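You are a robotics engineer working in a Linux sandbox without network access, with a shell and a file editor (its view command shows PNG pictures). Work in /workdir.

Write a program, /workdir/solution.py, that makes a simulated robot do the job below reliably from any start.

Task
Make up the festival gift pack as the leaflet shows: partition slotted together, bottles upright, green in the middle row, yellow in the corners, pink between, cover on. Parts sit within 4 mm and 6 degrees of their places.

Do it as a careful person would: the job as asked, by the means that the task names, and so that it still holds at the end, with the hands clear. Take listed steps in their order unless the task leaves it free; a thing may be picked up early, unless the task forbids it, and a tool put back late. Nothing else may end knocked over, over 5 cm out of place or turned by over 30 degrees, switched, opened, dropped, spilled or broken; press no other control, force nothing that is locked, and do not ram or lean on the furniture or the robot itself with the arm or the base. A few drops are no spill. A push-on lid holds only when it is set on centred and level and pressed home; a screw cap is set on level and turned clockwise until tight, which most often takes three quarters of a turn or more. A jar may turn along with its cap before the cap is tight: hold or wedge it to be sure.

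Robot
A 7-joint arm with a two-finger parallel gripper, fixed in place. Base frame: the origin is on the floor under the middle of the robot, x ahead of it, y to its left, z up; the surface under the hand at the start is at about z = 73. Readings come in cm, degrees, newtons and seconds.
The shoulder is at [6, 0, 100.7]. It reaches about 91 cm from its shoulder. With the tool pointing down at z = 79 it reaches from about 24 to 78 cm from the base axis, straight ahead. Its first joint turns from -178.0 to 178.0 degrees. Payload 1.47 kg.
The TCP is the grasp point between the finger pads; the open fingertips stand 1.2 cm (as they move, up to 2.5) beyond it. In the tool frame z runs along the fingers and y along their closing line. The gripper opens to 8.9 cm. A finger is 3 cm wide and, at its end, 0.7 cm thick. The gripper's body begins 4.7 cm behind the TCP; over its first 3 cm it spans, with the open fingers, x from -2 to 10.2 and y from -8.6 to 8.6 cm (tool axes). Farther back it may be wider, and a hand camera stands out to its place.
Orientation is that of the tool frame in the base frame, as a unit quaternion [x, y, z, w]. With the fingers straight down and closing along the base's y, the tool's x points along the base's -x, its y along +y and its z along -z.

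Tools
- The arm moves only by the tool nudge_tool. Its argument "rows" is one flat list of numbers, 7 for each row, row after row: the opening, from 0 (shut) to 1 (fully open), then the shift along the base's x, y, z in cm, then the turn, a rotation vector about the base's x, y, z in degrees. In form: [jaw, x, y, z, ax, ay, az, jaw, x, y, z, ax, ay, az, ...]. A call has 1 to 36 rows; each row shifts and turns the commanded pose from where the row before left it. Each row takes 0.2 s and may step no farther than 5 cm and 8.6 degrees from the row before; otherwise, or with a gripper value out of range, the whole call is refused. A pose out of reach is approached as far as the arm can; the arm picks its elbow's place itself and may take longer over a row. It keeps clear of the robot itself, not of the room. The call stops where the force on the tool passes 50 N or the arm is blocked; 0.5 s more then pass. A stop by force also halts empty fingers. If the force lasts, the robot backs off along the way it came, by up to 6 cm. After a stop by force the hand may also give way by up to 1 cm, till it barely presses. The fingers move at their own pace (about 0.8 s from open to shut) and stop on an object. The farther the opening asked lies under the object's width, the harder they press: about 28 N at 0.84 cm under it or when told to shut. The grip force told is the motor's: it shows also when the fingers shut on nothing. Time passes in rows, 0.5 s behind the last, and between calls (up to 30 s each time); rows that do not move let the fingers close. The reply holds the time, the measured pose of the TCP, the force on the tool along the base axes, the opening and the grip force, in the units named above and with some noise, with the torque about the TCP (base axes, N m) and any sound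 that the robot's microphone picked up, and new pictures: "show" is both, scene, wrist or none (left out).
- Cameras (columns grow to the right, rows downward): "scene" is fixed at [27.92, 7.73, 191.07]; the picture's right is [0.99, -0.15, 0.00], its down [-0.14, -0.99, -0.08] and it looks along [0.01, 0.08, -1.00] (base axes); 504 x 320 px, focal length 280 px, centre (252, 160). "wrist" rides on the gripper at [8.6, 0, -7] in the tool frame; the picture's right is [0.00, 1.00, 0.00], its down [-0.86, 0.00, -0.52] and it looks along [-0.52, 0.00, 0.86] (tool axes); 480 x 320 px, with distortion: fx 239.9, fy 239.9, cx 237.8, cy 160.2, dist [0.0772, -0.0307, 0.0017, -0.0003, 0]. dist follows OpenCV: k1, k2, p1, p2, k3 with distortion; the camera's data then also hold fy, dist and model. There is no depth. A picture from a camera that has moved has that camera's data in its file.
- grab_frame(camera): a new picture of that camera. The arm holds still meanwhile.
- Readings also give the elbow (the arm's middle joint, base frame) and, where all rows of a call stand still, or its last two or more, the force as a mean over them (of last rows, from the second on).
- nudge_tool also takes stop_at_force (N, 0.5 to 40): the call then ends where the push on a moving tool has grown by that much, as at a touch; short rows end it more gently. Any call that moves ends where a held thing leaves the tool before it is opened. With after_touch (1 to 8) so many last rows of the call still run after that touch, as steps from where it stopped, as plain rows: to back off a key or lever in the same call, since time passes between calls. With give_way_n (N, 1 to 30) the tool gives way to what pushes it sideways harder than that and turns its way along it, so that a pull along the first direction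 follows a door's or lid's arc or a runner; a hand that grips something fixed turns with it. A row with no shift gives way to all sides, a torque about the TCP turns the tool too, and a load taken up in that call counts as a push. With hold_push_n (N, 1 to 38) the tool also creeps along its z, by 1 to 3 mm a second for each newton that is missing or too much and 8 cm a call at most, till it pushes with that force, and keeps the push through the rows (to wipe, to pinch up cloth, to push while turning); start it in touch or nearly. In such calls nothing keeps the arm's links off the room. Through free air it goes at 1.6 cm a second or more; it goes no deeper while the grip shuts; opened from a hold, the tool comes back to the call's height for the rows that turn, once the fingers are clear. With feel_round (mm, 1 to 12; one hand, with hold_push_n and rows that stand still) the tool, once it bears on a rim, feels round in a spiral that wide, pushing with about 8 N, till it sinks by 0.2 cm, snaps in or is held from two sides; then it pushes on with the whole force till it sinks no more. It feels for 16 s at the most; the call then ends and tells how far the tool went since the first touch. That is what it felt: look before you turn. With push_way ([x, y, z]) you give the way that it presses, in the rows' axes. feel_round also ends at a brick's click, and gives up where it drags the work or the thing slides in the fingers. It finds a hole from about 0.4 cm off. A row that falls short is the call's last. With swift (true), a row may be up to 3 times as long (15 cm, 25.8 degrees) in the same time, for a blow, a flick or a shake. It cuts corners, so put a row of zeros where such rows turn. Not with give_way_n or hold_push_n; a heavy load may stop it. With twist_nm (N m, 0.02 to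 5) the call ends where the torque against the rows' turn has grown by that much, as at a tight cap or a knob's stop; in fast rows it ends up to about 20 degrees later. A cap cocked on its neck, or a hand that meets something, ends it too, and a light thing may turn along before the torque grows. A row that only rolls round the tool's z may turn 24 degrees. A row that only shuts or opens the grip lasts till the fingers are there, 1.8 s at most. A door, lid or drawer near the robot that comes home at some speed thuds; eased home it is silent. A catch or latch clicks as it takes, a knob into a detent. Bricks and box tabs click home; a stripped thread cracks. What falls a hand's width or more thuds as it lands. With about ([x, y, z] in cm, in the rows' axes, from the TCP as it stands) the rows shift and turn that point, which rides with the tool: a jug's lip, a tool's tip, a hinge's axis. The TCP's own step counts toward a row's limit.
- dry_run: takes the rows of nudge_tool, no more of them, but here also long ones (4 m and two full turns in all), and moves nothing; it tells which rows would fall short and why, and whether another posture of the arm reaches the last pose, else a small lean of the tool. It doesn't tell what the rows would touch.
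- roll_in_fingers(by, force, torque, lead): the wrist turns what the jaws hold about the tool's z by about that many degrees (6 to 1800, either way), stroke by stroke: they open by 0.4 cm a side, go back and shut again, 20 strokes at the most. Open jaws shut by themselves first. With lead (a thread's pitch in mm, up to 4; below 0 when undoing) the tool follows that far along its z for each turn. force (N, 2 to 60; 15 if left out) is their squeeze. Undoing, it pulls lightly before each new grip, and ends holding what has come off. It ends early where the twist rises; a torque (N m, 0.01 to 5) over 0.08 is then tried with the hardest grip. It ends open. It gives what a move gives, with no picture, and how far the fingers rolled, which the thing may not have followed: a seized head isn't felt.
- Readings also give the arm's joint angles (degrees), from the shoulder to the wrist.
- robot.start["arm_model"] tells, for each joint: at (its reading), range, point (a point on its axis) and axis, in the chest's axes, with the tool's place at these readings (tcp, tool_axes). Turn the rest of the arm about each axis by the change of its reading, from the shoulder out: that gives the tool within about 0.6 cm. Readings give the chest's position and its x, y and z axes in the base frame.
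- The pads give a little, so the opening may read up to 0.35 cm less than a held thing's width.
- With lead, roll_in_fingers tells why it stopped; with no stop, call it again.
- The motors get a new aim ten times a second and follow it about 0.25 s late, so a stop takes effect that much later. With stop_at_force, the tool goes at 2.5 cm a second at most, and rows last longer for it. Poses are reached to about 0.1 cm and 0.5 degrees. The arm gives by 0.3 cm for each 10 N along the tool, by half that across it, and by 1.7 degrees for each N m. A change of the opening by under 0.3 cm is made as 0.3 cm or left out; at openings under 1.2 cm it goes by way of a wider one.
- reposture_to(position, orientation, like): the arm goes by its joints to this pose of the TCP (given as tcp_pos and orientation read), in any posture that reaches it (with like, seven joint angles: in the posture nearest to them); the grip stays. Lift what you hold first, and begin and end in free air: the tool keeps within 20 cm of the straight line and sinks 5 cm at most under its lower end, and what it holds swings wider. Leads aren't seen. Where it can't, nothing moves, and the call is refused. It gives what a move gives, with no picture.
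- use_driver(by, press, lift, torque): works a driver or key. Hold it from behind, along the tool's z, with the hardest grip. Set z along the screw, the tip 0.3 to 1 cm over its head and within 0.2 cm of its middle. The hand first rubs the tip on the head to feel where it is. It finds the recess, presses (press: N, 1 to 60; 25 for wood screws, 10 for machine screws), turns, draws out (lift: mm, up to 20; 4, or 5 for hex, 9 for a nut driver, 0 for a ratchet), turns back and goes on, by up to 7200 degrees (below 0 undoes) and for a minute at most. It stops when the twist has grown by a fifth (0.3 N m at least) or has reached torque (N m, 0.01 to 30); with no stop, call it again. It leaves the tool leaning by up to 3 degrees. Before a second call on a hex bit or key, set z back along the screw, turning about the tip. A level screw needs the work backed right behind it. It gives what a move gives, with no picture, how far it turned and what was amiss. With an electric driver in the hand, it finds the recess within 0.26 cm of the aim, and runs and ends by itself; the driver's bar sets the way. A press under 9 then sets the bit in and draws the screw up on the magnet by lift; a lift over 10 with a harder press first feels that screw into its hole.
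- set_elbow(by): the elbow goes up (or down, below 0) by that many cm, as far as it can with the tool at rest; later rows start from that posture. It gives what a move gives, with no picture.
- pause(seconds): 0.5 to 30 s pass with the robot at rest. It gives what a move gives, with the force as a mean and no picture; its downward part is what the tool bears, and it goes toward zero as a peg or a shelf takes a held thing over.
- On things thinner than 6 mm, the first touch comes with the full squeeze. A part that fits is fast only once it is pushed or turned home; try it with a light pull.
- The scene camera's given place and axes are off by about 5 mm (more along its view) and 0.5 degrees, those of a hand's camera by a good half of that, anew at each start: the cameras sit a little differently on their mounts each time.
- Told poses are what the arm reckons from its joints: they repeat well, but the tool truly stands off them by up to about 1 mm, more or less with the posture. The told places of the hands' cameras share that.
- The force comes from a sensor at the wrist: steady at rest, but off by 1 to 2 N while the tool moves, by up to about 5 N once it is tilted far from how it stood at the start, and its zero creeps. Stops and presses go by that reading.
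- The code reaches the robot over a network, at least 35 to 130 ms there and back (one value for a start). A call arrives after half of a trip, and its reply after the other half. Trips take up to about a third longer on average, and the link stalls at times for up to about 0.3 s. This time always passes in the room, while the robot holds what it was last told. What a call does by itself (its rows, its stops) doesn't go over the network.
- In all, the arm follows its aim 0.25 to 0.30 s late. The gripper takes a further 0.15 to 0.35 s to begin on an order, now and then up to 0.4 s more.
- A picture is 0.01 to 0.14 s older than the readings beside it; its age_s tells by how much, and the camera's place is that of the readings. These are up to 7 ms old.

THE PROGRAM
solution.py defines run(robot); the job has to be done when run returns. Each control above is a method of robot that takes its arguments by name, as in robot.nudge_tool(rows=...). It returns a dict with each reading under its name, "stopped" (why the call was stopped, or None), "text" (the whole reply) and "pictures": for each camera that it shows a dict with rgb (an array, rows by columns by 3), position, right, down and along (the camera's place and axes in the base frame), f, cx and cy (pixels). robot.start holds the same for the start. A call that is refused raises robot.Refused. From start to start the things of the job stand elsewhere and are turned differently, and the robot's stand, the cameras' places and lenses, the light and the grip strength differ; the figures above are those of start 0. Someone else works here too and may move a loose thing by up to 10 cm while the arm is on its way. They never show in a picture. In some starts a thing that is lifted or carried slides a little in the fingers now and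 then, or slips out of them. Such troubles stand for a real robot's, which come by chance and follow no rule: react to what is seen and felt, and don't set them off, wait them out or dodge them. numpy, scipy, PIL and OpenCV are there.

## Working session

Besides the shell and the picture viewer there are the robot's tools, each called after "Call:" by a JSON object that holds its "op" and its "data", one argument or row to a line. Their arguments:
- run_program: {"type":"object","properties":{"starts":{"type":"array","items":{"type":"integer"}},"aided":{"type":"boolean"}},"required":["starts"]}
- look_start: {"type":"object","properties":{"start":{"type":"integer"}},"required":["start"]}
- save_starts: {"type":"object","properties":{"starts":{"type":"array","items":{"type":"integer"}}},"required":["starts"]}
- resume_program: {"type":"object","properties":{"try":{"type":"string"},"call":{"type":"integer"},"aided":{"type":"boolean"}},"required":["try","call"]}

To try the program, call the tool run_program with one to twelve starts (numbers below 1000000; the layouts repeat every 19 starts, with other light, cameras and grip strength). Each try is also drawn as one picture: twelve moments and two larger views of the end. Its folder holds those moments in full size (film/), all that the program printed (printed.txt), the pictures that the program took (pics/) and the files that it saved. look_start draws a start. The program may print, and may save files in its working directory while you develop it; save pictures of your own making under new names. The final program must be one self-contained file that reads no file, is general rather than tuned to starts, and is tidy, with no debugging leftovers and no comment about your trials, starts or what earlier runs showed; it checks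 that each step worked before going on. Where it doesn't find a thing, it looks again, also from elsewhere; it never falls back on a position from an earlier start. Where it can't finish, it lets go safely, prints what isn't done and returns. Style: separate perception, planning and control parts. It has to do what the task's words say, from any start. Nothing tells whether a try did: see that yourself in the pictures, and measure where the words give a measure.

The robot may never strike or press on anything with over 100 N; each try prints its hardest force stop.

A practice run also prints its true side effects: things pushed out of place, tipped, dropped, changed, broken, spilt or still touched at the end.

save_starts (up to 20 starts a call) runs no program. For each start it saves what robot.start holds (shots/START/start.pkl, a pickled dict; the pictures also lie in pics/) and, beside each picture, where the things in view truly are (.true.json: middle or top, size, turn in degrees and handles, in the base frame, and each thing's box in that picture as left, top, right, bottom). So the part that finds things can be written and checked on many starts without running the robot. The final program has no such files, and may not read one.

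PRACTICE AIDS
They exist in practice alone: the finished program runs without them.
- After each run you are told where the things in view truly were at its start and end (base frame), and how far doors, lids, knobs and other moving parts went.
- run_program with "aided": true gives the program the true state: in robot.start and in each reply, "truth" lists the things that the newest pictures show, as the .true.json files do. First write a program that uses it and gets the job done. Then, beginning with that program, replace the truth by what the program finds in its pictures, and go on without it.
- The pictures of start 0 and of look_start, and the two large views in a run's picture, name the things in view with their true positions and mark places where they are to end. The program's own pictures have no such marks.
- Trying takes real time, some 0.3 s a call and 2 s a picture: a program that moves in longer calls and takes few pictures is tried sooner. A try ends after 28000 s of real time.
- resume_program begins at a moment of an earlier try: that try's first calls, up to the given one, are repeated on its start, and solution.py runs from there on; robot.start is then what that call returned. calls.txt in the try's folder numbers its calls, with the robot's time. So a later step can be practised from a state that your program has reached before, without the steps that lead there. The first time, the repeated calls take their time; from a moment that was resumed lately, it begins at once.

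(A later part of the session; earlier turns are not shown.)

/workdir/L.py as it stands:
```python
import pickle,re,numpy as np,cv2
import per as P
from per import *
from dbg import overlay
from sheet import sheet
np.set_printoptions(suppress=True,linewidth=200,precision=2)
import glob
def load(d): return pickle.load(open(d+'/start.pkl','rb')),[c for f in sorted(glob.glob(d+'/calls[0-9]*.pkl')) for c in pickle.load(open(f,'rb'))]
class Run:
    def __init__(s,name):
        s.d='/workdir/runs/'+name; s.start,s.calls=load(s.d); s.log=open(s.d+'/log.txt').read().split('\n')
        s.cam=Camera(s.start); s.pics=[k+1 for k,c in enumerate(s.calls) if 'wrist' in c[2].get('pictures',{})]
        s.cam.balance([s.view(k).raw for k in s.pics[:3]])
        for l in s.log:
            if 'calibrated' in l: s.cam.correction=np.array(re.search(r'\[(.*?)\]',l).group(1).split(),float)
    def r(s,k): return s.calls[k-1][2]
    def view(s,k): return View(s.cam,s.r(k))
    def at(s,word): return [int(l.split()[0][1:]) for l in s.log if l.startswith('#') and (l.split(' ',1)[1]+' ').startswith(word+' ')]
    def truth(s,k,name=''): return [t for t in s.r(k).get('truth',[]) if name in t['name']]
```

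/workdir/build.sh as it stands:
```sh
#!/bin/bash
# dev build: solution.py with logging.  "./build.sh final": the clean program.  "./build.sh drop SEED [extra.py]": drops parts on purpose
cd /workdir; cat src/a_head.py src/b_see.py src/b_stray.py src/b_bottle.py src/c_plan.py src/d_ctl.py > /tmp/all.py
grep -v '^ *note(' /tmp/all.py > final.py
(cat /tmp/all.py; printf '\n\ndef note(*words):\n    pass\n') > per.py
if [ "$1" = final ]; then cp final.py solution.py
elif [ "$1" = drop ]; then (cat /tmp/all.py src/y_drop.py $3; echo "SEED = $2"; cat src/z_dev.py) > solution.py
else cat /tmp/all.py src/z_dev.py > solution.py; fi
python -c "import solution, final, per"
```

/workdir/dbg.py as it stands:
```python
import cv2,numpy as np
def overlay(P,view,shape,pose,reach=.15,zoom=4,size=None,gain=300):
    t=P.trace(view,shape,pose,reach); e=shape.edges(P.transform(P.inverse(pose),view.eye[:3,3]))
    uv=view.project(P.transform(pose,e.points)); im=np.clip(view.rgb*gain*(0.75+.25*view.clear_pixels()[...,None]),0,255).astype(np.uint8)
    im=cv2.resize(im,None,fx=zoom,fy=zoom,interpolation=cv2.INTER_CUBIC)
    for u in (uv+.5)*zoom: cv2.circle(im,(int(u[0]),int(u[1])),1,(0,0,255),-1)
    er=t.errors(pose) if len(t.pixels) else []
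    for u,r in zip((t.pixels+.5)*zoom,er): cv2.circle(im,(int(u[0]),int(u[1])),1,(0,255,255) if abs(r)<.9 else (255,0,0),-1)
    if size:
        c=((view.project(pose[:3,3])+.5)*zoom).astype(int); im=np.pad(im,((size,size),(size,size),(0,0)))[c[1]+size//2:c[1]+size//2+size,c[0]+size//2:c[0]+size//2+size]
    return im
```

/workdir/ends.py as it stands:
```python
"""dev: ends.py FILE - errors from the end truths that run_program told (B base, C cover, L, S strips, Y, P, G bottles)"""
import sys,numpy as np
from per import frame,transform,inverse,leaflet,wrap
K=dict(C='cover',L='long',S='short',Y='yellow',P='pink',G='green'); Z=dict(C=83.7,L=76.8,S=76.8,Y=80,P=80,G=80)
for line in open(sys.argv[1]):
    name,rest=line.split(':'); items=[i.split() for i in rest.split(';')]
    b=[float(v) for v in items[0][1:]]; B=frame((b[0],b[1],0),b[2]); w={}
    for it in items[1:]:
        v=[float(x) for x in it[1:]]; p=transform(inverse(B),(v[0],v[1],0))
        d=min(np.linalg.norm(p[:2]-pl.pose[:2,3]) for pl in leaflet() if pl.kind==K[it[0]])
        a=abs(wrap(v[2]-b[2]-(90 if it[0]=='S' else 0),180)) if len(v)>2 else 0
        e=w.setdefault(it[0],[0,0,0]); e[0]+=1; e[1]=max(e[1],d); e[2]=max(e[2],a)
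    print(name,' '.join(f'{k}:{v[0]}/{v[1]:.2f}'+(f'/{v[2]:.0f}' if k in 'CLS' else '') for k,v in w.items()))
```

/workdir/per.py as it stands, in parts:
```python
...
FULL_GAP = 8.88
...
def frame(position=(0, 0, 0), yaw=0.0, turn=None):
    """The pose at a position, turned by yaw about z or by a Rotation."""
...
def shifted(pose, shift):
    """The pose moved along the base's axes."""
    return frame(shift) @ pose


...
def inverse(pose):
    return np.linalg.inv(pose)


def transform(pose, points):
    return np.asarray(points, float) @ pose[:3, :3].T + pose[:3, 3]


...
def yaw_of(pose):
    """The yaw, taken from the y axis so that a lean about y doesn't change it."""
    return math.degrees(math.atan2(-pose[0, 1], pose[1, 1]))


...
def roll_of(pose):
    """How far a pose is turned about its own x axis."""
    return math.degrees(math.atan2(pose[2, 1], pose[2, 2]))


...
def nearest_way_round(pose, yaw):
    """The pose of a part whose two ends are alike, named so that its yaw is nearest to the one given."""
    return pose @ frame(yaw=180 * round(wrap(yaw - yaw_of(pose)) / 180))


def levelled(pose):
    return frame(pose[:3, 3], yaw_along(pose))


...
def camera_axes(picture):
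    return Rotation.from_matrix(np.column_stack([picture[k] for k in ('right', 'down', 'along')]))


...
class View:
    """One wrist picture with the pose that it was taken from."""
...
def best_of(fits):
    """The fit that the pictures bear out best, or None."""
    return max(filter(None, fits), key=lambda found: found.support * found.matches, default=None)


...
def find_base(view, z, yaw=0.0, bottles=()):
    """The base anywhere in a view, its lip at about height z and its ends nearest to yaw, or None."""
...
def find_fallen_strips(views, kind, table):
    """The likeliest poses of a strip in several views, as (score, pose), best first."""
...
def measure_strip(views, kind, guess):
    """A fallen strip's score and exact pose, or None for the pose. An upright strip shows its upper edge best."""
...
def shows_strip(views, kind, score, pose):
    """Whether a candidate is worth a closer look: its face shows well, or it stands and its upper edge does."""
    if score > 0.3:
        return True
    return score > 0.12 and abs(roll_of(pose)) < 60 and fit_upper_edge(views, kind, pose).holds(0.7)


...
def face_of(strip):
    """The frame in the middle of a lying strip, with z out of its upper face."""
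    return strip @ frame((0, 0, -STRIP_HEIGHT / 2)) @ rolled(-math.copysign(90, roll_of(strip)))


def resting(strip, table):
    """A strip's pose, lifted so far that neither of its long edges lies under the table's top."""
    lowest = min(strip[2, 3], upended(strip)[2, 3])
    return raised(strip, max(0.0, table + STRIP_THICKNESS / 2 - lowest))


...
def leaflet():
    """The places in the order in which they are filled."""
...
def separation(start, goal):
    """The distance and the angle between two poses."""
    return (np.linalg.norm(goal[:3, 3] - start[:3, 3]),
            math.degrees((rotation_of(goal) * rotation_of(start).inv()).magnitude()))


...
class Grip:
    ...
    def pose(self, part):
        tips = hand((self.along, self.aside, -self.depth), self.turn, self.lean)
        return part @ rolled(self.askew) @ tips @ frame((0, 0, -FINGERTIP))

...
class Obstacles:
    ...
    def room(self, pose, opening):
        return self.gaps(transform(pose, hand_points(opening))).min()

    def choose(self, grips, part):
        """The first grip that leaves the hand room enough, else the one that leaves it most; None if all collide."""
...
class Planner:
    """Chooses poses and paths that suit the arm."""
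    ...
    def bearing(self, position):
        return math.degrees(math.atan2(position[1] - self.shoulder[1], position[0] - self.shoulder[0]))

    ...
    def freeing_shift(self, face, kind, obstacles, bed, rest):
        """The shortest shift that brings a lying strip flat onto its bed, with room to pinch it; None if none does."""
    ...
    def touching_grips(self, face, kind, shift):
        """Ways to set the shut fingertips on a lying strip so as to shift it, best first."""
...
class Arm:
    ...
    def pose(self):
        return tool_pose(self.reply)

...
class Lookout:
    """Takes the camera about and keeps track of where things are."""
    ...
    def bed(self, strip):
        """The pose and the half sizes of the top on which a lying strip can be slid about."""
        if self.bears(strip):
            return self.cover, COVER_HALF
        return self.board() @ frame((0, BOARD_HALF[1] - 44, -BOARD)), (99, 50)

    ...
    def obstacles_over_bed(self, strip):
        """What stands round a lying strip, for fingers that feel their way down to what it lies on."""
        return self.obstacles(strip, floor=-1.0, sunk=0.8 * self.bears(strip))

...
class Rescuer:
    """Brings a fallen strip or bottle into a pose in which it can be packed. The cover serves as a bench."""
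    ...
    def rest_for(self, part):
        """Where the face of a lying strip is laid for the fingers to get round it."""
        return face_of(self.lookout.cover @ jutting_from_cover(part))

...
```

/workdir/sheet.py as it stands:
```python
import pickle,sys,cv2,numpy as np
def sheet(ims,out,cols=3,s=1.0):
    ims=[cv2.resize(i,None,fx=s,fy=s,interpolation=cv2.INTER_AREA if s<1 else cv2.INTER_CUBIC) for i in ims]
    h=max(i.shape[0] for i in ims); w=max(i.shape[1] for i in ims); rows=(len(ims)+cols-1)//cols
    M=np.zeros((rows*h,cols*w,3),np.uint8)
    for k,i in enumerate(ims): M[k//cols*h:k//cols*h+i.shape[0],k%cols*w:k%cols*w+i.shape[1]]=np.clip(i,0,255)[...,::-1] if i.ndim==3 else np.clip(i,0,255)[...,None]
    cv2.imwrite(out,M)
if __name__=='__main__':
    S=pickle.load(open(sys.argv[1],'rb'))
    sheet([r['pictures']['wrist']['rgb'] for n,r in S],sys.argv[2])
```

```bash
cd /workdir && cmp solution.py final_v6b.py && cat > v/e066.txt <<'E'
120:B 33.4 37.3 41;C 33.3 37.3 -139;L 35.2 35.4 -139;S 37.5 40.8 -49;S 29.4 33.8 -49;Y 42.7 38.5;P 38.9 35.0;P 32.0 43.0;Y 35.8 46.5;G 39.3 42.6;G 35.4 39.0;G 31.4 35.6;G 27.3 32.1;Y 23.8 36.1;P 27.9 39.5;P 34.8 31.6
121:B 40.9 34.6 -134;C 40.8 34.5 -134;L 42.8 32.7 -134;S 40.8 34.6 136;S 44.6 38.4 136;S 37.2 30.7 136;Y 39.2 25.2;P 38.9 40.2;P 35.2 36.3;Y 31.5 32.4;G 42.7 36.5;G 39.0 32.6;G 35.4 28.9;G 46.4 40.3;Y 42.5 44.0;P 42.9 28.9
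122:B 56.9 15.6 -16;C 56.8 15.5 -16;L 57.6 18.2 164;L 56.1 13.1 164;S 56.9 15.6 -106;S 62.0 14.2 -106;S 51.7 17.1 -106;Y 63.0 8.2;P 57.9 9.8;P 61.0 19.9;Y 66.0 18.4;G 64.5 13.3;G 59.5 14.8;G 54.3 16.3;G 49.2 17.7;Y 50.7 22.9
123:B 28.6 41.9 -51;C 28.5 41.8 -51;L 26.5 40.3 -51;S 31.9 37.8 -141;S 25.2 46.1 -141;Y 37.6 39.0;P 22.7 40.6;P 31.0 47.3;Y 27.7 51.3;G 30.2 39.8;G 26.8 43.9;G 23.6 48.1;G 33.6 35.7;Y 19.5 44.8;P 34.4 43.2;P 26.1 36.4
124:B 32.2 34.4 -51;C 32.2 34.3 -51;L 30.2 32.7 -51;S 35.6 30.2 -141;S 28.9 38.5 -141;Y 33.1 24.7;P 29.7 29.0;P 38.1 35.5;Y 41.4 31.4;G 37.2 28.1;G 34.0 32.3;G 30.6 36.5;G 27.3 40.5;Y 31.5 43.8;P 34.7 39.7;P 26.4 33.1
125:B 34.8 30.1 4;C 34.7 30.0 4;L 35.0 27.4 -176;S 34.8 30.0 -86;S 40.1 30.4 -86;S 29.5 29.6 -86;Y 26.5 34.7;P 32.4 24.5;P 31.8 35.1;Y 42.3 35.8;G 37.3 30.2;G 32.2 29.8;G 26.8 29.4;G 42.7 30.6;Y 27.2 24.1;P 37.1 35.6
126:B 35.6 47.0 -166;C 35.7 47.0 14;L 35.0 49.6 -166;L 36.3 44.5 -166;S 35.7 47.0 -76;S 40.9 48.3 -76;S 30.5 45.7 -75;Y 29.6 39.8;P 34.6 41.3;P 31.9 51.3;Y 26.7 50.1;G 28.0 45.0;G 33.1 46.5;G 38.3 47.9;G 43.5 48.8;Y 42.2 53.9
127:B 36.4 49.8 93;C 36.5 49.8 -87;L 39.1 50.0 -87;L 33.8 49.7 -87;S 36.5 49.9 -177;S 36.7 44.5 -177;S 36.2 55.2 -177;Y 31.4 41.5;P 31.3 46.8;P 41.9 47.4;Y 42.1 42.1;G 36.7 41.8;G 36.6 47.1;G 36.3 52.5;G 36.0 57.7;Y 41.4 58.0
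128:B 39.4 47.6 153;C 39.4 47.7 -27;L 38.2 45.3 153;S 44.1 45.2 -117;S 34.7 50.1 -117;Y 44.0 39.1;P 34.6 44.0;P 44.3 51.0;Y 49.0 48.7;G 46.5 44.0;G 32.3 51.3;G 37.0 48.9;G 41.8 46.3;Y 34.7 55.8;P 39.4 53.4;P 39.5 41.7
129:B 52.4 14.2 -25;C 52.4 14.2 155;L 53.5 16.6 155;L 51.3 11.7 155;S 52.4 14.2 -115;S 57.1 11.9 -114;S 47.5 16.4 -114;Y 57.3 6.0;P 52.6 8.2;P 57.0 17.9;Y 61.8 15.6;G 59.6 10.8;G 54.8 13.1;G 49.9 15.2;G 45.0 17.4;Y 47.3 22.1
130:B 36.8 40.6 -103;C 36.8 40.6 -103;L 34.2 41.3 -104;L 39.4 40.1 -104;S 35.5 35.5 -14;S 38.1 45.8 167;Y 29.8 34.2;P 31.1 39.2;P 32.3 44.4;Y 33.6 49.7;G 36.3 38.1;G 37.4 43.2;G 35.1 33.0;G 38.8 48.3;Y 40.0 31.7;P 41.3 36.8
131:B 36.9 33.9 -78;C 36.9 33.9 -77;L 34.3 33.4 -78;S 38.0 28.8 -168;S 35.7 39.1 -168;Y 33.4 25.0;P 32.2 30.1;P 42.5 32.5;Y 40.4 42.8;G 38.5 26.1;G 35.2 41.6;G 36.3 36.6;G 37.5 31.3;Y 43.8 27.3;P 31.2 35.4;P 41.5 37.6
E
python ends.py v/e066.txt; head -c 700 runs/066_start130/calls.txt; echo; sed -n '100,104p' runs/066_start130/calls.txt | cut -c1-300; ls runs/066_start130/pics | wc -l; ls runs/066_start130/pics | head -5; cat runs/066_start130/pics/$(ls runs/066_start130/pics | grep wrist.json | head -2 | tail -1) | head -c 600
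```

```text
120 C:1/0.10/0 L:1/0.12/0 S:2/0.10/0 Y:3/0.18 P:4/0.09 G:4/0.13
121 C:1/0.14/0 L:1/0.06/0 S:3/0.10/0 Y:3/0.18 P:3/0.12 G:4/0.11
122 C:1/0.14/0 L:2/0.08/0 S:3/0.11/0 Y:3/0.14 P:2/0.11 G:4/0.12
123 C:1/0.14/0 L:1/0.08/0 S:2/0.10/0 Y:3/0.13 P:4/0.12 G:4/0.15
124 C:1/0.10/0 L:1/0.07/0 S:2/0.10/0 Y:3/0.22 P:4/0.21 G:4/0.14
125 C:1/0.14/0 L:1/0.06/0 S:3/0.13/0 Y:3/0.16 P:3/0.18 G:4/0.17
126 C:1/0.10/0 L:2/0.09/0 S:3/0.16/1 Y:3/0.45 P:2/0.30 G:4/0.29
127 C:1/0.10/0 L:2/0.08/0 S:3/0.14/0 Y:3/0.15 P:2/0.09 G:4/0.13
128 C:1/0.10/0 L:1/0.06/0 S:2/0.10/0 Y:3/0.19 P:4/0.18 G:4/0.10
129 C:1/0.00/0 L:2/0.10/0 S:3/0.12/1 Y:3/0.30 P:2/0.09 G:4/0.25
130 C:1/0.00/0 L:2/0.11/1 S:2/0.13/1 Y:3/0.24 P:3/0.07 G:4/0.22
131 C:1/0.00/1 L:1/0.05/0 S:2/0.10/0 Y:3/0.10 P:4/0.16 G:4/0.12
1 1.6 s nudge_tool
2 5.3 s reposture_to
3 6.6 s nudge_tool
4 9.7 s reposture_to
5 11.0 s nudge_tool
6 15.6 s reposture_to
7 17.7 s nudge_tool
8 21.8 s reposture_to
9 23.1 s nudge_tool
10 28.3 s nudge_tool
11 30.8 s nudge_tool
12 35.1 s nudge_tool
13 39.4 s nudge_tool
14 41.8 s nudge_tool
15 46.3 s nudge_tool
16 48.7 s reposture_to
17 49.9 s nudge_tool
18 51.6 s nudge_tool
19 53.9 s nudge_tool
20 57.7 s nudge_tool
21 61.9 s reposture_to
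22 64.0 s nudge_tool
23 66.5 s reposture_to
24 68.0 s nudge_tool
25 69.6 s nudge_tool
26 71.9 s nudge_tool
27 75.6 s nudge_tool
28 76.4 s nudge_tool
29 77.4 s nudge_tool
30 79.8 s nudge_tool
31 82.9 s nudge_tool
32 87.2 s nudge_tool
33 88.5 s nudge_tool
34 92.
100 214.5 s nudge_tool
101 217.6 s nudge_tool
102 222.5 s nudge_tool
103 223.9 s nudge_tool
104 226.1 s reposture_to
580
000_scene.json
000_scene.png
000_wrist.json
000_wrist.png
004_wrist.json
{"position": [50.33, 37.42, 126.9], "right": [0.6451, -0.764, 0.0016], "down": [-0.7636, -0.6446, 0.038], "along": [-0.028, -0.0257, -0.9992], "f": 239.9, "cx": 237.8, "cy": 160.2, "fy": 239.9, "dist": [0.0772, -0.0307, 0.0017, -0.0003, 0], "model": "radial", "age_s": 0.032}
```

View /workdir/runs/066_start130/film.png

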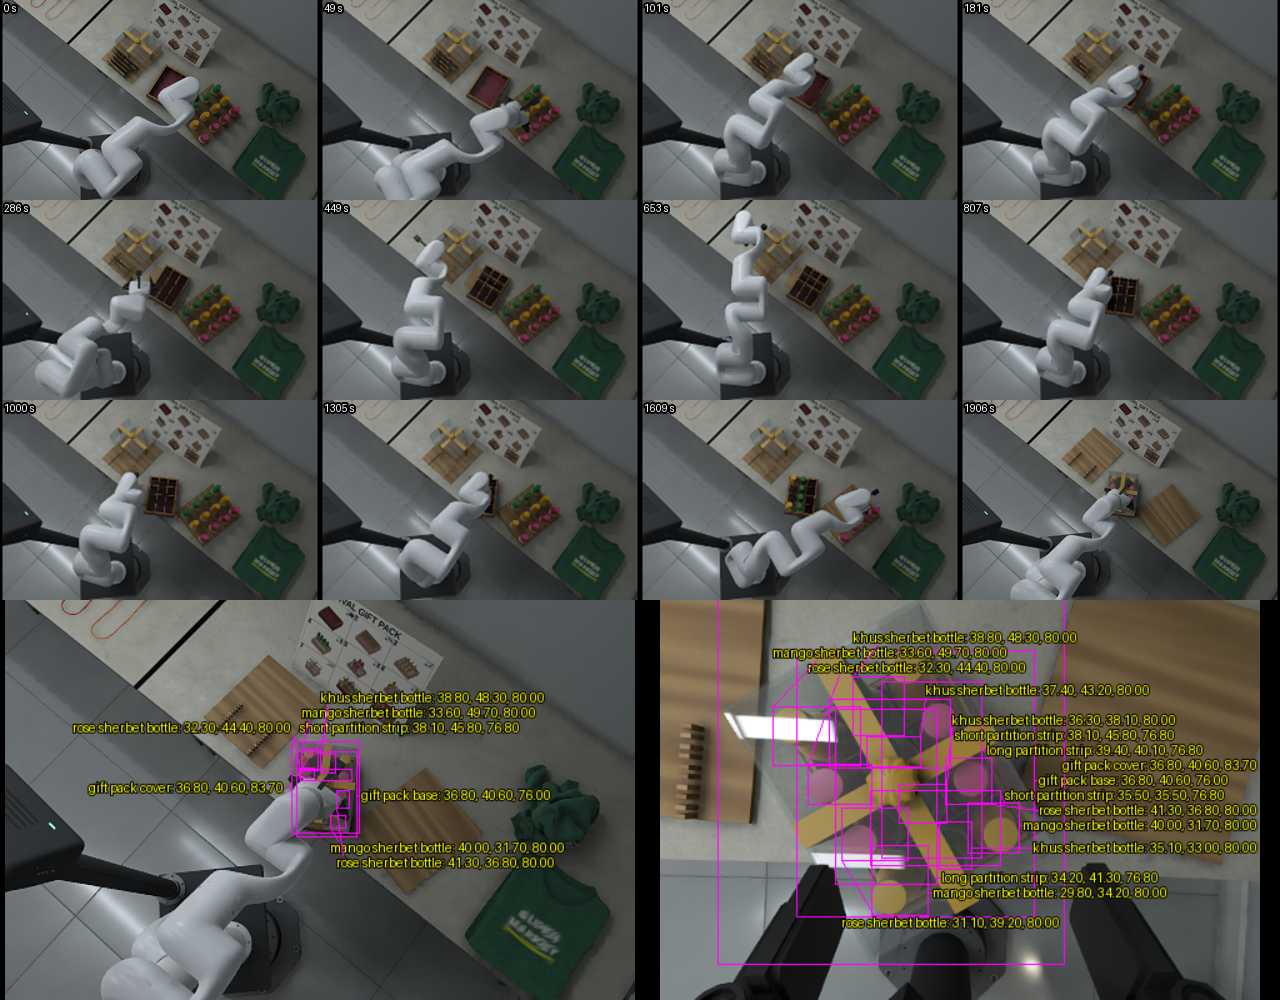

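```bash
cd /workdir && ./build.sh && echo ok
```

```text
ok
```

Call:
{"op": "run_program", "data": {
  "starts": [126,130],
  "aided": true
}}

```text
start 126: the program ran to its end; ended at 1005 s after 441 calls; force stops 0; side effects: none; picture: runs/067_start126/film.png
truly, at the start (base frame, cm): gift pack base middle [35.6, 47.2, 76.0], turned -163.0 degrees; gift pack cover middle [21.2, 74.5, 79.5], turned -50.0 degrees; long partition strip middle [11.2, 66.1, 76.8], turned -50.0 degrees; long partition strip middle [13.0, 67.5, 76.8], turned -50.0 degrees; short partition strip middle [5.9, 61.6, 76.8], turned -50.0 degrees; short partition strip middle [7.7, 63.1, 76.8], turned -50.0 degrees; short partition strip middle [9.4, 64.6, 76.8], turned -50.0 degrees; mango sherbet bottle middle [45.9, 17.7, 80.0], turned 81.0 degrees; rose sherbet bottle middle [52.4, 10.6, 80.0], turned -129.0 degrees; rose sherbet bottle middle [58.4, 17.2, 80.0], turned 38.0 degrees; mango sherbet bottle middle [53.5, 23.5, 80.0], turned 47.0 degrees; khus sherbet bottle middle [42.6, 25.1, 80.0], turned 11.0 degrees; khus sherbet bottle middle [48.6, 29.8, 80.0], turned 56.0 degrees; khus sherbet bottle middle [54.6, 34.5, 80.0], turned 38.0 degrees; khus sherbet bottle middle [60.6, 39.1, 80.0], turned 20.0 degrees; mango sherbet bottle middle [59.5, 28.2, 80.0], turned 29.0 degrees
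truly, at the end (base frame, cm): gift pack base middle [35.7, 47.2, 76.0], turned -163.0 degrees; gift pack cover middle [35.7, 47.2, 83.7], turned 17.0 degrees; long partition strip middle [35.0, 49.8, 76.8], turned -164.0 degrees; long partition strip middle [36.5, 44.7, 76.8], turned -164.0 degrees; short partition strip middle [35.7, 47.2, 76.8], turned -74.0 degrees; short partition strip middle [40.9, 48.7, 76.8], turned -73.0 degrees; short partition strip middle [30.6, 45.7, 76.8], turned -74.0 degrees; mango sherbet bottle middle [29.6, 39.8, 80.0], turned 117.0 degrees; rose sherbet bottle middle [34.6, 41.3, 80.0], turned -84.0 degrees; rose sherbet bottle middle [31.7, 51.5, 80.0], turned 83.0 degrees; mango sherbet bottle middle [26.5, 49.8, 80.0], turned 89.0 degrees; khus sherbet bottle middle [28.0, 44.8, 80.0], turned 38.0 degrees; khus sherbet bottle middle [33.1, 46.4, 80.0], turned 81.0 degrees; khus sherbet bottle middle [38.2, 47.9, 80.0], turned 63.0 degrees; khus sherbet bottle middle [43.3, 49.4, 80.0], turned 38.0 degrees; mango sherbet bottle middle [41.8, 54.5, 80.0], turned 58.0 degrees
short strip: the part slipped out of the fingers
The gift pack is made up.

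start 130: the program ran to its end; ended at 973 s after 416 calls; force stops 0; side effects: none; picture: runs/067_start130/film.png
truly, at the start (base frame, cm): gift pack base middle [41.6, 45.8, 76.0], turned -127.0 degrees; gift pack cover middle [25.9, 74.5, 79.5], turned -48.0 degrees; long partition strip middle [16.1, 65.8, 76.8], turned -48.0 degrees; long partition strip middle [17.8, 67.3, 76.8], turned -48.0 degrees; short partition strip middle [10.9, 61.2, 76.8], turned -48.0 degrees; short partition strip middle [12.7, 62.7, 76.8], turned -48.0 degrees; short partition strip middle [14.4, 64.2, 76.8], turned -48.0 degrees; mango sherbet bottle middle [53.6, 21.4, 80.0], turned 58.0 degrees; rose sherbet bottle middle [57.6, 13.1, 80.0], turned -70.0 degrees; rose sherbet bottle middle [64.3, 18.5, 80.0], turned 31.0 degrees; mango sherbet bottle middle [60.1, 25.3, 80.0], turned 40.0 degrees; khus sherbet bottle middle [49.5, 28.2, 80.0], turned 4.0 degrees; khus sherbet bottle middle [55.9, 32.2, 80.0], turned 49.0 degrees; khus sherbet bottle middle [62.4, 36.1, 80.0], turned 31.0 degrees; khus sherbet bottle middle [68.9, 40.1, 80.0], turned 13.0 degrees; mango sherbet bottle middle [66.6, 29.3, 80.0], turned 22.0 degrees
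truly, at the end (base frame, cm): gift pack base middle [41.6, 45.8, 76.0], turned -127.0 degrees; gift pack cover middle [41.5, 45.8, 83.7], turned -127.0 degrees; long partition strip middle [43.7, 44.3, 76.8], turned -127.0 degrees; short partition strip middle [44.8, 50.1, 76.8], turned 142.0 degrees; short partition strip middle [38.4, 41.7, 76.8], turned 142.0 degrees; mango sherbet bottle middle [32.5, 42.7, 80.0], turned 92.0 degrees; rose sherbet bottle middle [39.0, 51.2, 80.0], turned -25.0 degrees; rose sherbet bottle middle [35.8, 46.9, 80.0], turned 71.0 degrees; mango sherbet bottle middle [42.2, 55.2, 80.0], turned 73.0 degrees; khus sherbet bottle middle [40.0, 43.7, 80.0], turned 24.0 degrees; khus sherbet bottle middle [43.1, 48.0, 80.0], turned 69.0 degrees; khus sherbet bottle middle [36.8, 39.6, 80.0], turned 51.0 degrees; khus sherbet bottle middle [46.4, 52.1, 80.0], turned 34.0 degrees; mango sherbet bottle middle [40.8, 36.3, 80.0], turned 42.0 degrees; rose sherbet bottle middle [44.2, 40.5, 80.0], turned 41.0 degrees; rose sherbet bottle middle [47.2, 44.7, 80.0], turned 85.0 degrees
The gift pack is made up.
```

```bash
cd /workdir && cat > PR.py <<'E'
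"""dev: views of a try of the clean build, from its saved pictures; the camera comes from a logged try of the same start"""
from L import *
import json,os
class PRun:
    def __init__(s,name,twin):
        s.d='/workdir/runs/'+name; s.cam=Run(twin).cam
        s.pics=sorted(int(os.path.basename(f)[:-10]) for f in glob.glob(s.d+'/pics/*_wrist.png'))
        s.times={int(l.split()[0]):float(l.split()[1]) for l in open(s.d+'/calls.txt')}
    def view(s,k,gap=FULL_GAP):
        p=json.load(open(f'{s.d}/pics/{k:03d}_wrist.json')); p['rgb']=cv2.imread(f'{s.d}/pics/{k:03d}_wrist.png')[...,::-1].copy()
        tool=frame(p['position'],turn=camera_axes(p))@inverse(s.cam.told_mount)
        return View(s.cam,dict(pictures=dict(wrist=p),finger_gap=gap,tcp_pos=tool[:3,3]))
E
cat > t1.py <<'E'
from PR import *
R=PRun('066_start130','067_start130')
print(len(R.pics),R.pics[:12],max(R.pics))
last=None
for k in R.pics[1:]:
    if k>520: break
    v=R.view(k); f=find_base(v,79.08,-127)
    if f and f.support>0.7:
        if last is None or separation(last,f.pose)[0]>0.6 or separation(last,f.pose)[1]>1.5: print('prev',lk if last is not None else None,'->',k,R.times.get(k-1),f.pose[:3,3],round(yaw_of(f.pose),1),round(f.support,2))
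        last=f.pose; lk=k
E
python t1.py
```

```text
289 [0, 4, 6, 9, 12, 14, 16, 17, 19, 20, 22, 25] 850
prev None -> 4 6.6 [41.44 45.88 79.15] -127.5 1.0
prev 388 -> 398 947.2 [36.68 40.69 79.02] -103.6 0.94
```

```bash
cd /workdir && cat > t1.py <<'E'
from PR import *
R=PRun('066_start130','067_start130')
ks=[k for k in R.pics if 355<=k<=420]; print(ks)
print(R.pics)
ims=[]
for k in [k for k in ks if 376<=k<=410][:16]:
    v=R.view(k); im=np.clip(v.rgb*330,0,255).astype(np.uint8)[...,::-1].copy(); im=cv2.resize(im,None,fx=0.75,fy=0.75); cv2.putText(im,str(k),(5,20),0,0.7,(255,255,255),2); ims.append(im); print(k,v.tool[:3,3])
ims+=[np.zeros_like(ims[0])]*(-len(ims)%4)
cv2.imwrite('v/a.png',np.vstack([np.hstack(ims[k:k+4]) for k in range(0,len(ims),4)]))
E
python t1.py; sed -n '305,375p' runs/066_start130/calls.txt | awk '{printf "%s:%s%s ", $1,$2,substr($4,1,1)}'
```

```text
[366, 367, 370, 371, 374, 376, 377, 378, 379, 380, 384, 385, 386, 387, 388, 398, 399, 402, 403, 406, 408, 409, 410, 411, 412, 416, 417, 418, 419, 420]
[0, 4, 6, 9, 12, 14, 16, 17, 19, 20, 22, 25, 26, 27, 29, 32, 34, 36, 37, 45, 73, 74, 78, 79, 81, 88, 117, 118, 121, 123, 124, 131, 135, 136, 139, 140, 144, 146, 147, 148, 149, 150, 154, 155, 157, 158, 159, 163, 164, 165, 166, 167, 171, 172, 173, 180, 204, 205, 208, 209, 210, 217, 242, 243, 246, 247, 249, 250, 251, 252, 253, 254, 264, 265, 268, 269, 273, 275, 276, 277, 278, 279, 283, 284, 285, 286, 287, 290, 291, 292, 293, 295, 296, 297, 298, 308, 309, 312, 313, 316, 318, 319, 320, 321, 322, 326, 327, 328, 329, 330, 333, 334, 335, 337, 338, 341, 342, 343, 344, 345, 349, 350, 351, 352, 353, 366, 367, 370, 371, 374, 376, 377, 378, 379, 380, 384, 385, 386, 387, 388, 398, 399, 402, 403, 406, 408, 409, 410, 411, 412, 416, 417, 418, 419, 420, 423, 424,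 425, 426, 427, 437, 438, 441, 442, 445, 447, 448, 449, 450, 451, 455, 456, 457, 458, 459, 476, 477, 480, 481, 484, 486, 487, 488, 489, 490, 493, 494, 495, 496, 497, 514, 515, 518, 519, 523, 525, 526, 527, 528, 529, 532, 533, 534, 535, 536, 564, 587, 588, 591, 592, 596, 605, 606, 608, 609, 613, 621, 622, 624, 625, 629, 638, 639, 641, 642, 651, 652, 654, 655, 659, 668, 669, 671, 672, 676, 684, 685, 687, 688, 692, 701, 702, 704, 705, 714, 715, 717, 718, 727, 728, 730, 731, 736, 744, 745, 747, 748, 752, 760, 761, 763, 764, 769, 777, 778, 780, 781, 785, 793, 794, 796, 797, 802, 810, 811, 813, 814, 818, 826, 827, 829, 830, 832, 833, 835, 836, 841, 849, 850]
376 [14.67 60.74 96.54]
377 [ 5.52 61.97 94.59]
378 [12.93 66.53 95.79]
379 [23.29 64.26 94.73]
380 [15.56 53.47 93.57]
384 [30.61 51.71 92.57]
385 [25.13 59.15 90.61]
386 [36.8  59.34 91.83]
387 [39.07 47.86 90.71]
388 [25.99 46.02 89.68]
398 [30.47 31.66 93.35]
399 [36.51 39.65 93.31]
402 [24.77 25.98 97.3 ]
403 [36.44 33.56 97.29]
406 [21.77 74.53 98.32]
408 [12.9 61.  96.5]
305:705.5r 306:707.2n 307:709.9n 308:712.4n 309:718.2n 310:720.6n 311:722.6n 312:724.5n 313:726.6n 314:729.5r 315:731.0n 316:732.8n 317:734.6n 318:735.9r 319:737.1n 320:739.4n 321:740.6n 322:743.3r 323:745.4n 324:747.0r 325:748.3n 326:750.6n 327:753.0n 328:755.5n 329:758.4n 330:766.2n 331:769.6r 332:771.1n 333:773.3n 334:775.8n 335:778.3n 336:781.2n 337:785.7n 338:788.5r 339:790.8n 340:796.6n 341:804.5n 342:807.3n 343:810.2n 344:812.0r 345:813.5n 346:815.3n 347:817.3n 348:819.0r 349:820.3n 350:822.6n 351:823.7n 352:826.1r 353:827.4n 354:829.2r 355:830.5n 356:832.8n 357:835.2n 358:837.7n 359:841.8n 360:849.8n 361:853.3r 362:854.8n 363:857.0n 364:859.5n 365:862.0n 366:865.3n 367:867.2n 368:870.4r 369:872.1n 370:874.3n 371:876.8n 372:879.3n 373:882.2n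 374:886.4n 375:889.2r 
```

View /workdir/v/a.png

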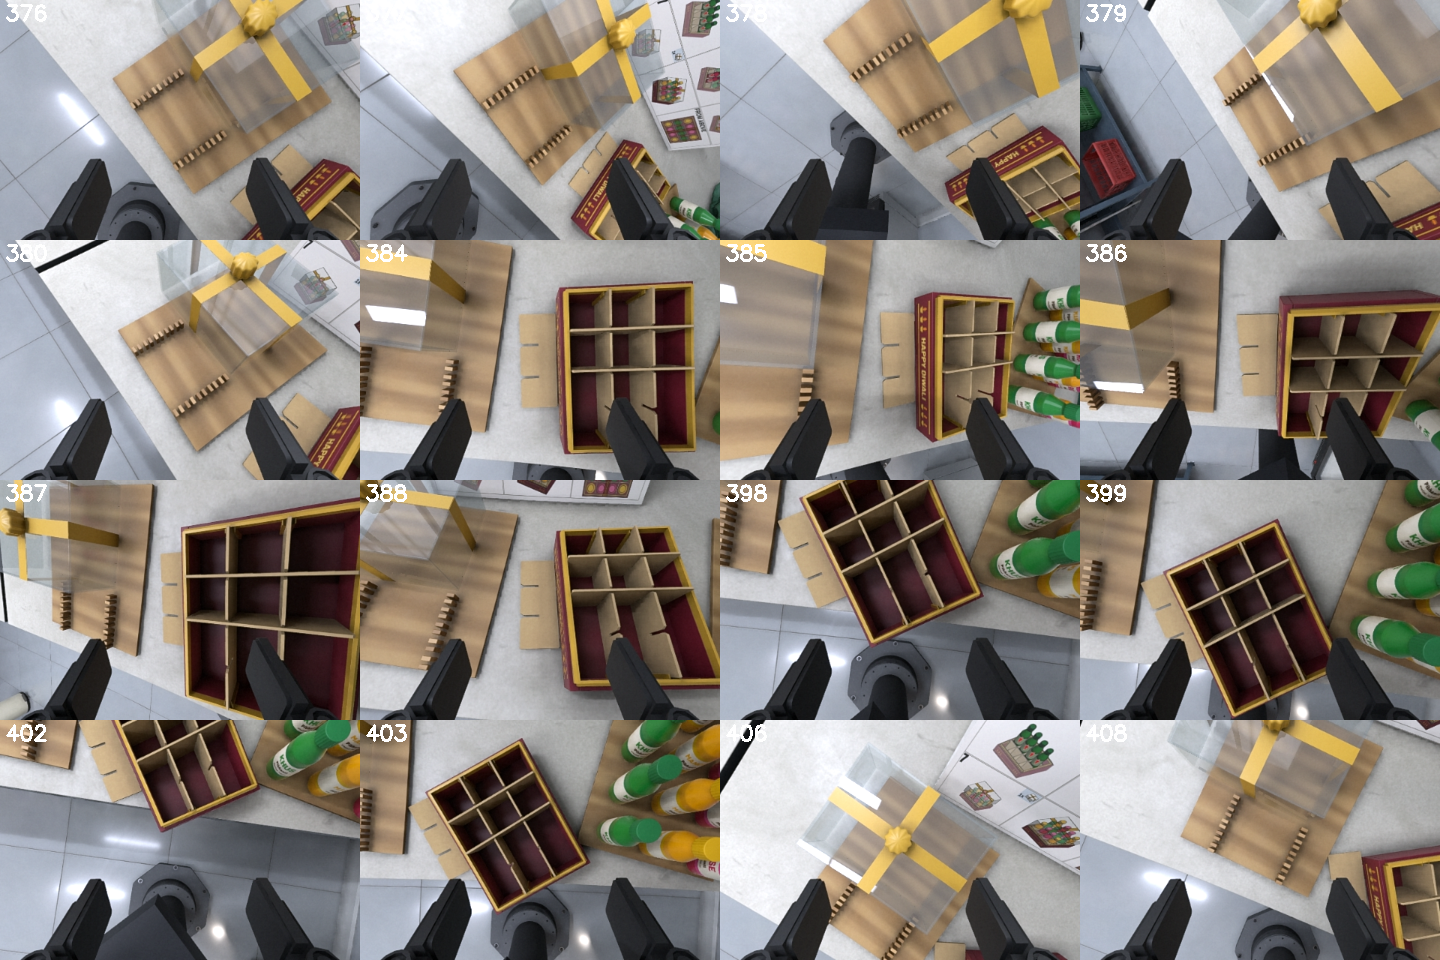

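```bash
cd /workdir && grep -n "class Obstacles" -A58 src/c_plan.py; grep -n "class Grip" -A48 src/c_plan.py; grep -n "def edge_grips" -A75 src/c_plan.py
```

```text
234:class Obstacles:
235-    """Things that stand in the hand's way, each given by the pose and the half sizes of its top."""
236-
237-    def __init__(self, blocks):
238-        self.inverses = inverse(np.array([pose for pose, _ in blocks]))
239-        self.halves = np.array([half for _, half in blocks])
240-
241-    def gaps(self, points):
242-        """How far each of some points keeps from them all."""
243-        points = self.inverses[:, :3, :3] @ points.T + self.inverses[:, :3, 3:]
244-        return np.maximum((np.abs(points[:, :2]) - self.halves[..., None]).max(1), points[:, 2]).min(0)
245-
246-    def room(self, pose, opening):
247-        return self.gaps(transform(pose, hand_points(opening))).min()
248-
249-    def choose(self, grips, part):
250-        """The first grip that leaves the hand room enough, else the one that leaves it most; None if all collide."""
251-        best, most = None, -0.03
252-        for grip in grips:
253-            if self.room(grip.pose(part), grip.opening) > most:
254-                poses = grip.way_in(part) + [grip.hover(part, height) for height in (1, 3, 6, 10)]
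255-                room = min(self.room(pose, grip.opening) for pose in poses)
256-                if room > MARGIN:
257-                    return grip
258-                if room > most:
259-                    best, most = grip, room + 0.02
260-        return best
261-
262-
263-class Planner:
264-    """Chooses poses and paths that suit the arm."""
265-
266-    def __init__(self, start, camera):
267-        model = start['arm_model']
268-        chest = np.array(start['chest position'], float)
269-        self.camera = camera
270-        self.angles = np.array(model['at'], float)
271-        self.axes = np.array(model['axis'], float)
272-        self.points = np.array(model['point'], float) + chest
273-        self.tool = frame(np.array(model['tcp']) + chest, turn=Rotation.from_matrix(np.transpose(model['tool_axes'])))
274-        self.shoulder, elbow, wrist = self.points[[1, 3, 5]]
275-        self.arm_length = np.linalg.norm(elbow - self.shoulder) + np.linalg.norm(wrist - elbow)
276-        x, y, z = transform(inverse(self.tool), wrist)
277-        self.wrist_back, self.wrist_side = -z, math.hypot(x, y)
278-
279-    # ---- the arm's reach -----------------------------------------------------
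280-    def bearing(self, position):
281-        return math.degrees(math.atan2(position[1] - self.shoulder[1], position[0] - self.shoulder[0]))
282-
283-    def radius(self, position):
284-        return math.hypot(*(position[:2] - self.shoulder[:2]))
285-
286-    def around(self, bearing, radius, z):
287-        return np.array([*self.shoulder[:2], z]) + radius * unit(bearing)
288-
289-    def homeward(self, position):
290-        """The heading at which the camera looks back at the robot and the last joint is centred."""
291-        return self.bearing(position) + 180
292-
185:class Grip:
186-    """How the hand takes a part from above."""
187-    turn: float                 # the hand's heading in the part's frame
188-    lean: float
189-    depth: float                # of the middle of the fingertips, under the part's top
190-    opening: float
191-    along: float = 0.0          # from the part's middle
192-    aside: float = 0.0
193-    askew: float = 0.0          # the hand's roll about the part's x axis
194-    lead_in: tuple = ()         # the grips by way of which the open fingers come in
195-
196-    def pose(self, part):
197-        tips = hand((self.along, self.aside, -self.depth), self.turn, self.lean)
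198-        return part @ rolled(self.askew) @ tips @ frame((0, 0, -FINGERTIP))
199-
200-    def way_in(self, part):
201-        return [grip.pose(part) for grip in (*self.lead_in, self)]
202-
203-    def hover(self, part, height):
204-        """The pose from which the fingers set out."""
205-        first = (*self.lead_in, self)[0]
206-        return replace(first, depth=first.depth - height).pose(part)
207-
208-    def held(self, part, tool):
209-        """The part's pose in the tool's frame, once the fingers have centred it and turned it their way."""
210-        held = inverse(tool) @ part @ rolled(self.askew)
211-        held[1, 3] = 0.0
212-        return held
213-
214-    def skewed(self, askew):
215-        """The grip with the hand rolled about a strip's upper edge, and opened so far that the strip still fits."""
216-        deepest = self.depth + FINGER_HALF_WIDTH * abs(math.sin(math.radians(self.lean)))
217-        slant = deepest * math.tan(math.radians(askew))
218-        return replace(self, askew=askew, aside=self.aside - slant / 2, opening=self.opening + abs(slant))
219-
220-
221-class HeadOnGrip(Grip):
222-    """A grip to which the hand comes along its fingers, however the part lies."""
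223-
224-    def hover(self, part, height):
225-        return self.pose(part) @ frame((0, 0, -height))
226-
227-
228-def edge_grip(turn, lean, along, askew, play=0.9):
229-    """A grip across the width of a lying strip, in the frame of its face."""
230-    span, rise, _ = STRIP_HEIGHT * unit(abs(askew))
231-    return Grip(turn, lean, rise / 2 + 0.1, span + play, along, askew=askew)
232-
233-
418:    def edge_grips(self, face, kind, rest):
419-        """Grips across the width of a lying strip that is to be laid down near the pose rest, best first.
420-
421-        The more level the hand, the better its lower finger catches an edge that rests on the table.
422-        """
423-        options = []
424-        for turn, lean, roll in itertools.product((0, 180), LEANS, range(-49, 50, 7)):
425-            askew = roll - roll_of(face)
426-            if abs(askew) < 26:
427-                for along in holds_along(kind):
428-                    grip = edge_grip(turn, lean, along, askew)
429-                    strain = self.strain([grip.pose(face), replace(grip, askew=0).hover(rest, 5)])
430-                    options.append((0.5 * abs(lean) + 0.6 * abs(roll) + abs(along) + strain, grip))
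431-        return (grip for grip in cheapest_first(options) if self.reaches(grip, face) and self.lays(grip, rest))
432-
433-    def lays(self, grip, rest):
434-        """Whether a strip that is held by its edges can be laid down near the pose rest."""
435-        return any(self.spare_reach(replace(grip, askew=0).hover(rest @ frame((x, 0, 0)), 2)) > 0.5 for x in (0, 8, -8))
436-
437-    def freeing_shift(self, face, kind, obstacles, bed, rest):
438-        """The shortest shift that brings a lying strip flat onto its bed, with room to pinch it; None if none does."""
439-        top, half = bed
440-        flat = levelled(raised(face, top[2, 3] + STRIP_THICKNESS / 2 - face[2, 3]))
441-        edges = transform(flat, np.array([(x, y, 0) for x in np.linspace(-0.5, 0.5, 11) for y in (-0.5, 0.5)])
442-                          * (STRIP_LENGTH[kind], STRIP_HEIGHT, 0))
443-        least = np.minimum(obstacles.gaps(edges), 0.0) - 0.4
444-        pinches = [edge_grip(turn, lean, along, askew, play=1.5)
445-                   for turn in (0, 180) for along in holds_along(kind)[::2]
446-                   for lean, askew in ((0, 0), (16, 0), (-16, 0), (0, 21), (0, -21))]
447-        pinches = [grip for grip in pinches if self.lays(grip, rest)]
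448-        for length, angle in itertools.product((1.5, 3, 4.5, 6, 8, 11, 14), range(0, 360, 15)):
449-            shift = length * unit(yaw_of(flat) + angle)
450-            gaps = np.array([obstacles.gaps(edges + share * shift) for share in (0.25, 0.5, 0.75, 1)])
451-            goal = shifted(flat, shift)
452-            borne = (np.abs(transform(inverse(top), goal[:3, 3])[:2]) < np.subtract(half, 0.8)).all()
453-            if borne and (gaps > least).all() and gaps[-1].min() > -0.1:
454-                if any(self.reaches(grip, goal) and obstacles.room(grip.pose(goal), grip.opening) > MARGIN
455-                       for grip in pinches):
456-                    return shift
457-        return None
458-
459-    def touching_grips(self, face, kind, shift):
460-        """Ways to set the shut fingertips on a lying strip so as to shift it, best first."""
461-        options = []
462-        for turn, lean, along in itertools.product(range(0, 360, 90), LEANS, holds_along(kind)):
463-            grip = Grip(turn, lean, -0.8, 0.0, along)
464-            strain = self.strain([grip.pose(face), grip.pose(shifted(face, shift))])
465-            options.append((0.3 * abs(lean) + abs(along) + strain, grip))
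466-        return cheapest_first(options)
467-
468-    def pushing_grips(self, part, kind, length):
469-        """Ways to set the shut fingers behind a leaning strip and push it a length along its x, best first."""
470-        options, roll = [], roll_of(part)
471-        behind = -math.copysign(STRIP_LENGTH[kind] / 2 + FINGER_HALF_WIDTH, length)
472-        downs = np.arange(0.5, STRIP_HEIGHT, 0.75)
473-        for turn, lean, down, wide in itertools.product(range(0, 360, 90), LEANS, downs, (0, 0.4, 0.8)):
474-            depth, aside, _ = down * unit(roll) + [1.0, math.copysign(wide, roll), 0]
475-            start, middle, end = (Grip(turn, lean, depth, 0.0, behind + share * length, aside, -roll)
476-                                  for share in (-0.5, 0.3, 1))
477-            strain = self.strain([start.pose(part), end.pose(part)])
478-            options.append((0.1 * abs(lean) + 0.5 * abs(down - 3) + 2 * wide + strain,
479-                            replace(end, lead_in=(start, middle))))
480-        return (grip for grip in cheapest_first(options) if self.reaches(grip, part))
481-
482-    def reaches(self, grip, part):
483-        return min(self.spare_reach(grip.hover(part, 10)), self.spare_reach(raised(grip.pose(part), STRIP.lift))) > 0.5
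484-
485-    def spot_on_cover(self, cover, poses, held):
486-        """Of some poses on the cover, also moved along it, the one that a held part gets to most easily."""
487-        spots = [(0.1 * abs(x), cover @ frame((x, 0, 0)) @ pose) for pose in poses for x in (0, 4, -4, 8, -8)]
488-        options = [(cost + self.strain([raised(spot @ inverse(held), 5)]), spot) for cost, spot in spots]
489-        return cheapest_first(options)[0]
490-
491-    def bottle_grip(self, part, place, base):
492-        turn = self.homeward(part[:3, 3]) - yaw_of(part)
493-        grips = [Grip(turn, lean, CAP_DEPTH, BOTTLE.opening) for lean in range(0, 31, 6)]
```

```bash
cd /workdir && cat > t1.py <<'E'
from PR import *
import types
R=PRun('066_start130','067_start130'); T=Run('067_start130')
pl=Planner(T.start,R.cam); arm=types.SimpleNamespace(camera=R.cam,planner=pl,load=None)
places=leaflet(); lk=Lookout(arm,places); lk.table=73.08
lk.cover=nearest_way_round(frame((25.9,74.5,82.9),-48),pl.bearing([25.9,74.5])+90); lk.rack=frame((14.4,64.2,79.8),-48); lk.slotted=places[:4]
rs=Rescuer(types.SimpleNamespace(lookout=lk,arm=arm,planner=pl))
lk.base=frame((41.55,45.8,79.08),-127.3)
for ks in ((250,251,252,253,254),(293,295,296,297,298),(349,350,351,352,353),(384,385,386,387,388),(423,424,425,426,427),(455,456,457,458,459),(493,494,495,496,497),(532,533,534,535,536)):
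    vs=[R.view(k) for k in ks]
    if ks[0]>400:
        f=best_of(find_base(v,79.08,-104) for v in vs); lk.base=frame((*f.pose[:2,3],79.08),yaw_of(f.pose)) if f else lk.base
    g=find_fallen_strips(vs,'short',lk.table)
    g=[x for x in g if shows_strip(vs,'short',*x)]
    if not g: print(ks,'none'); continue
    s,part=measure_strip(vs,'short',g[0][1]); part=resting(part,lk.table); face=levelled(face_of(part)); ob=lk.obstacles_over_bed(part)
    sh=pl.freeing_shift(face,'short',ob,lk.bed(part),rs.rest_for(part))
    grip=None if sh is None else ob.choose(pl.touching_grips(face,'short',sh),face)
    print(ks[0],round(s,2),'face',face[:3,3],round(yaw_of(face)),'roll',round(roll_of(part)),'in base',transform(inverse(lk.base),face[:3,3]),'base',lk.base[:2,3],round(yaw_of(lk.base)),'shift',sh, None if sh is None else 'in base %s'%(sh@lk.base[:3,:3]))
    if grip: print('     ',grip,'room',[round(ob.room(grip.pose(shifted(face,q*sh)),0.0),2) for q in (0,.25,.5,.75,1)])
E
python t1.py
```

```text
250 0.44 face [32.91 54.25 73.4 ] -128 roll -93 in base [ -1.49 -11.99  -5.68] base [41.55 45.8 ] -127 shift [-4.93 -6.3   0.  ] in base [ 8.  -0.1  0. ]
      Grip(turn=0, lean=0, depth=-0.8, opening=0.0, along=np.float64(0.0), aside=0.0, askew=0.0, lead_in=()) room [np.float64(0.62), np.float64(0.62), np.float64(0.62), np.float64(0.62), np.float64(0.62)]Traceback (most recent call last):
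  File "/workdir/t1.py", line 16, in <module>
    s,part=measure_strip(vs,'short',g[0][1]); part=resting(part,lk.table); face=levelled(face_of(part)); ob=lk.obstacles_over_bed(part)
                                                   ~~~~~~~^^^^^^^^^^^^^^^
  File "/workdir/per.py", line 1072, in resting
    lowest = min(strip[2, 3], upended(strip)[2, 3])
                 ~~~~~^^^^^^
TypeError: 'NoneType' object is not subscriptable
```

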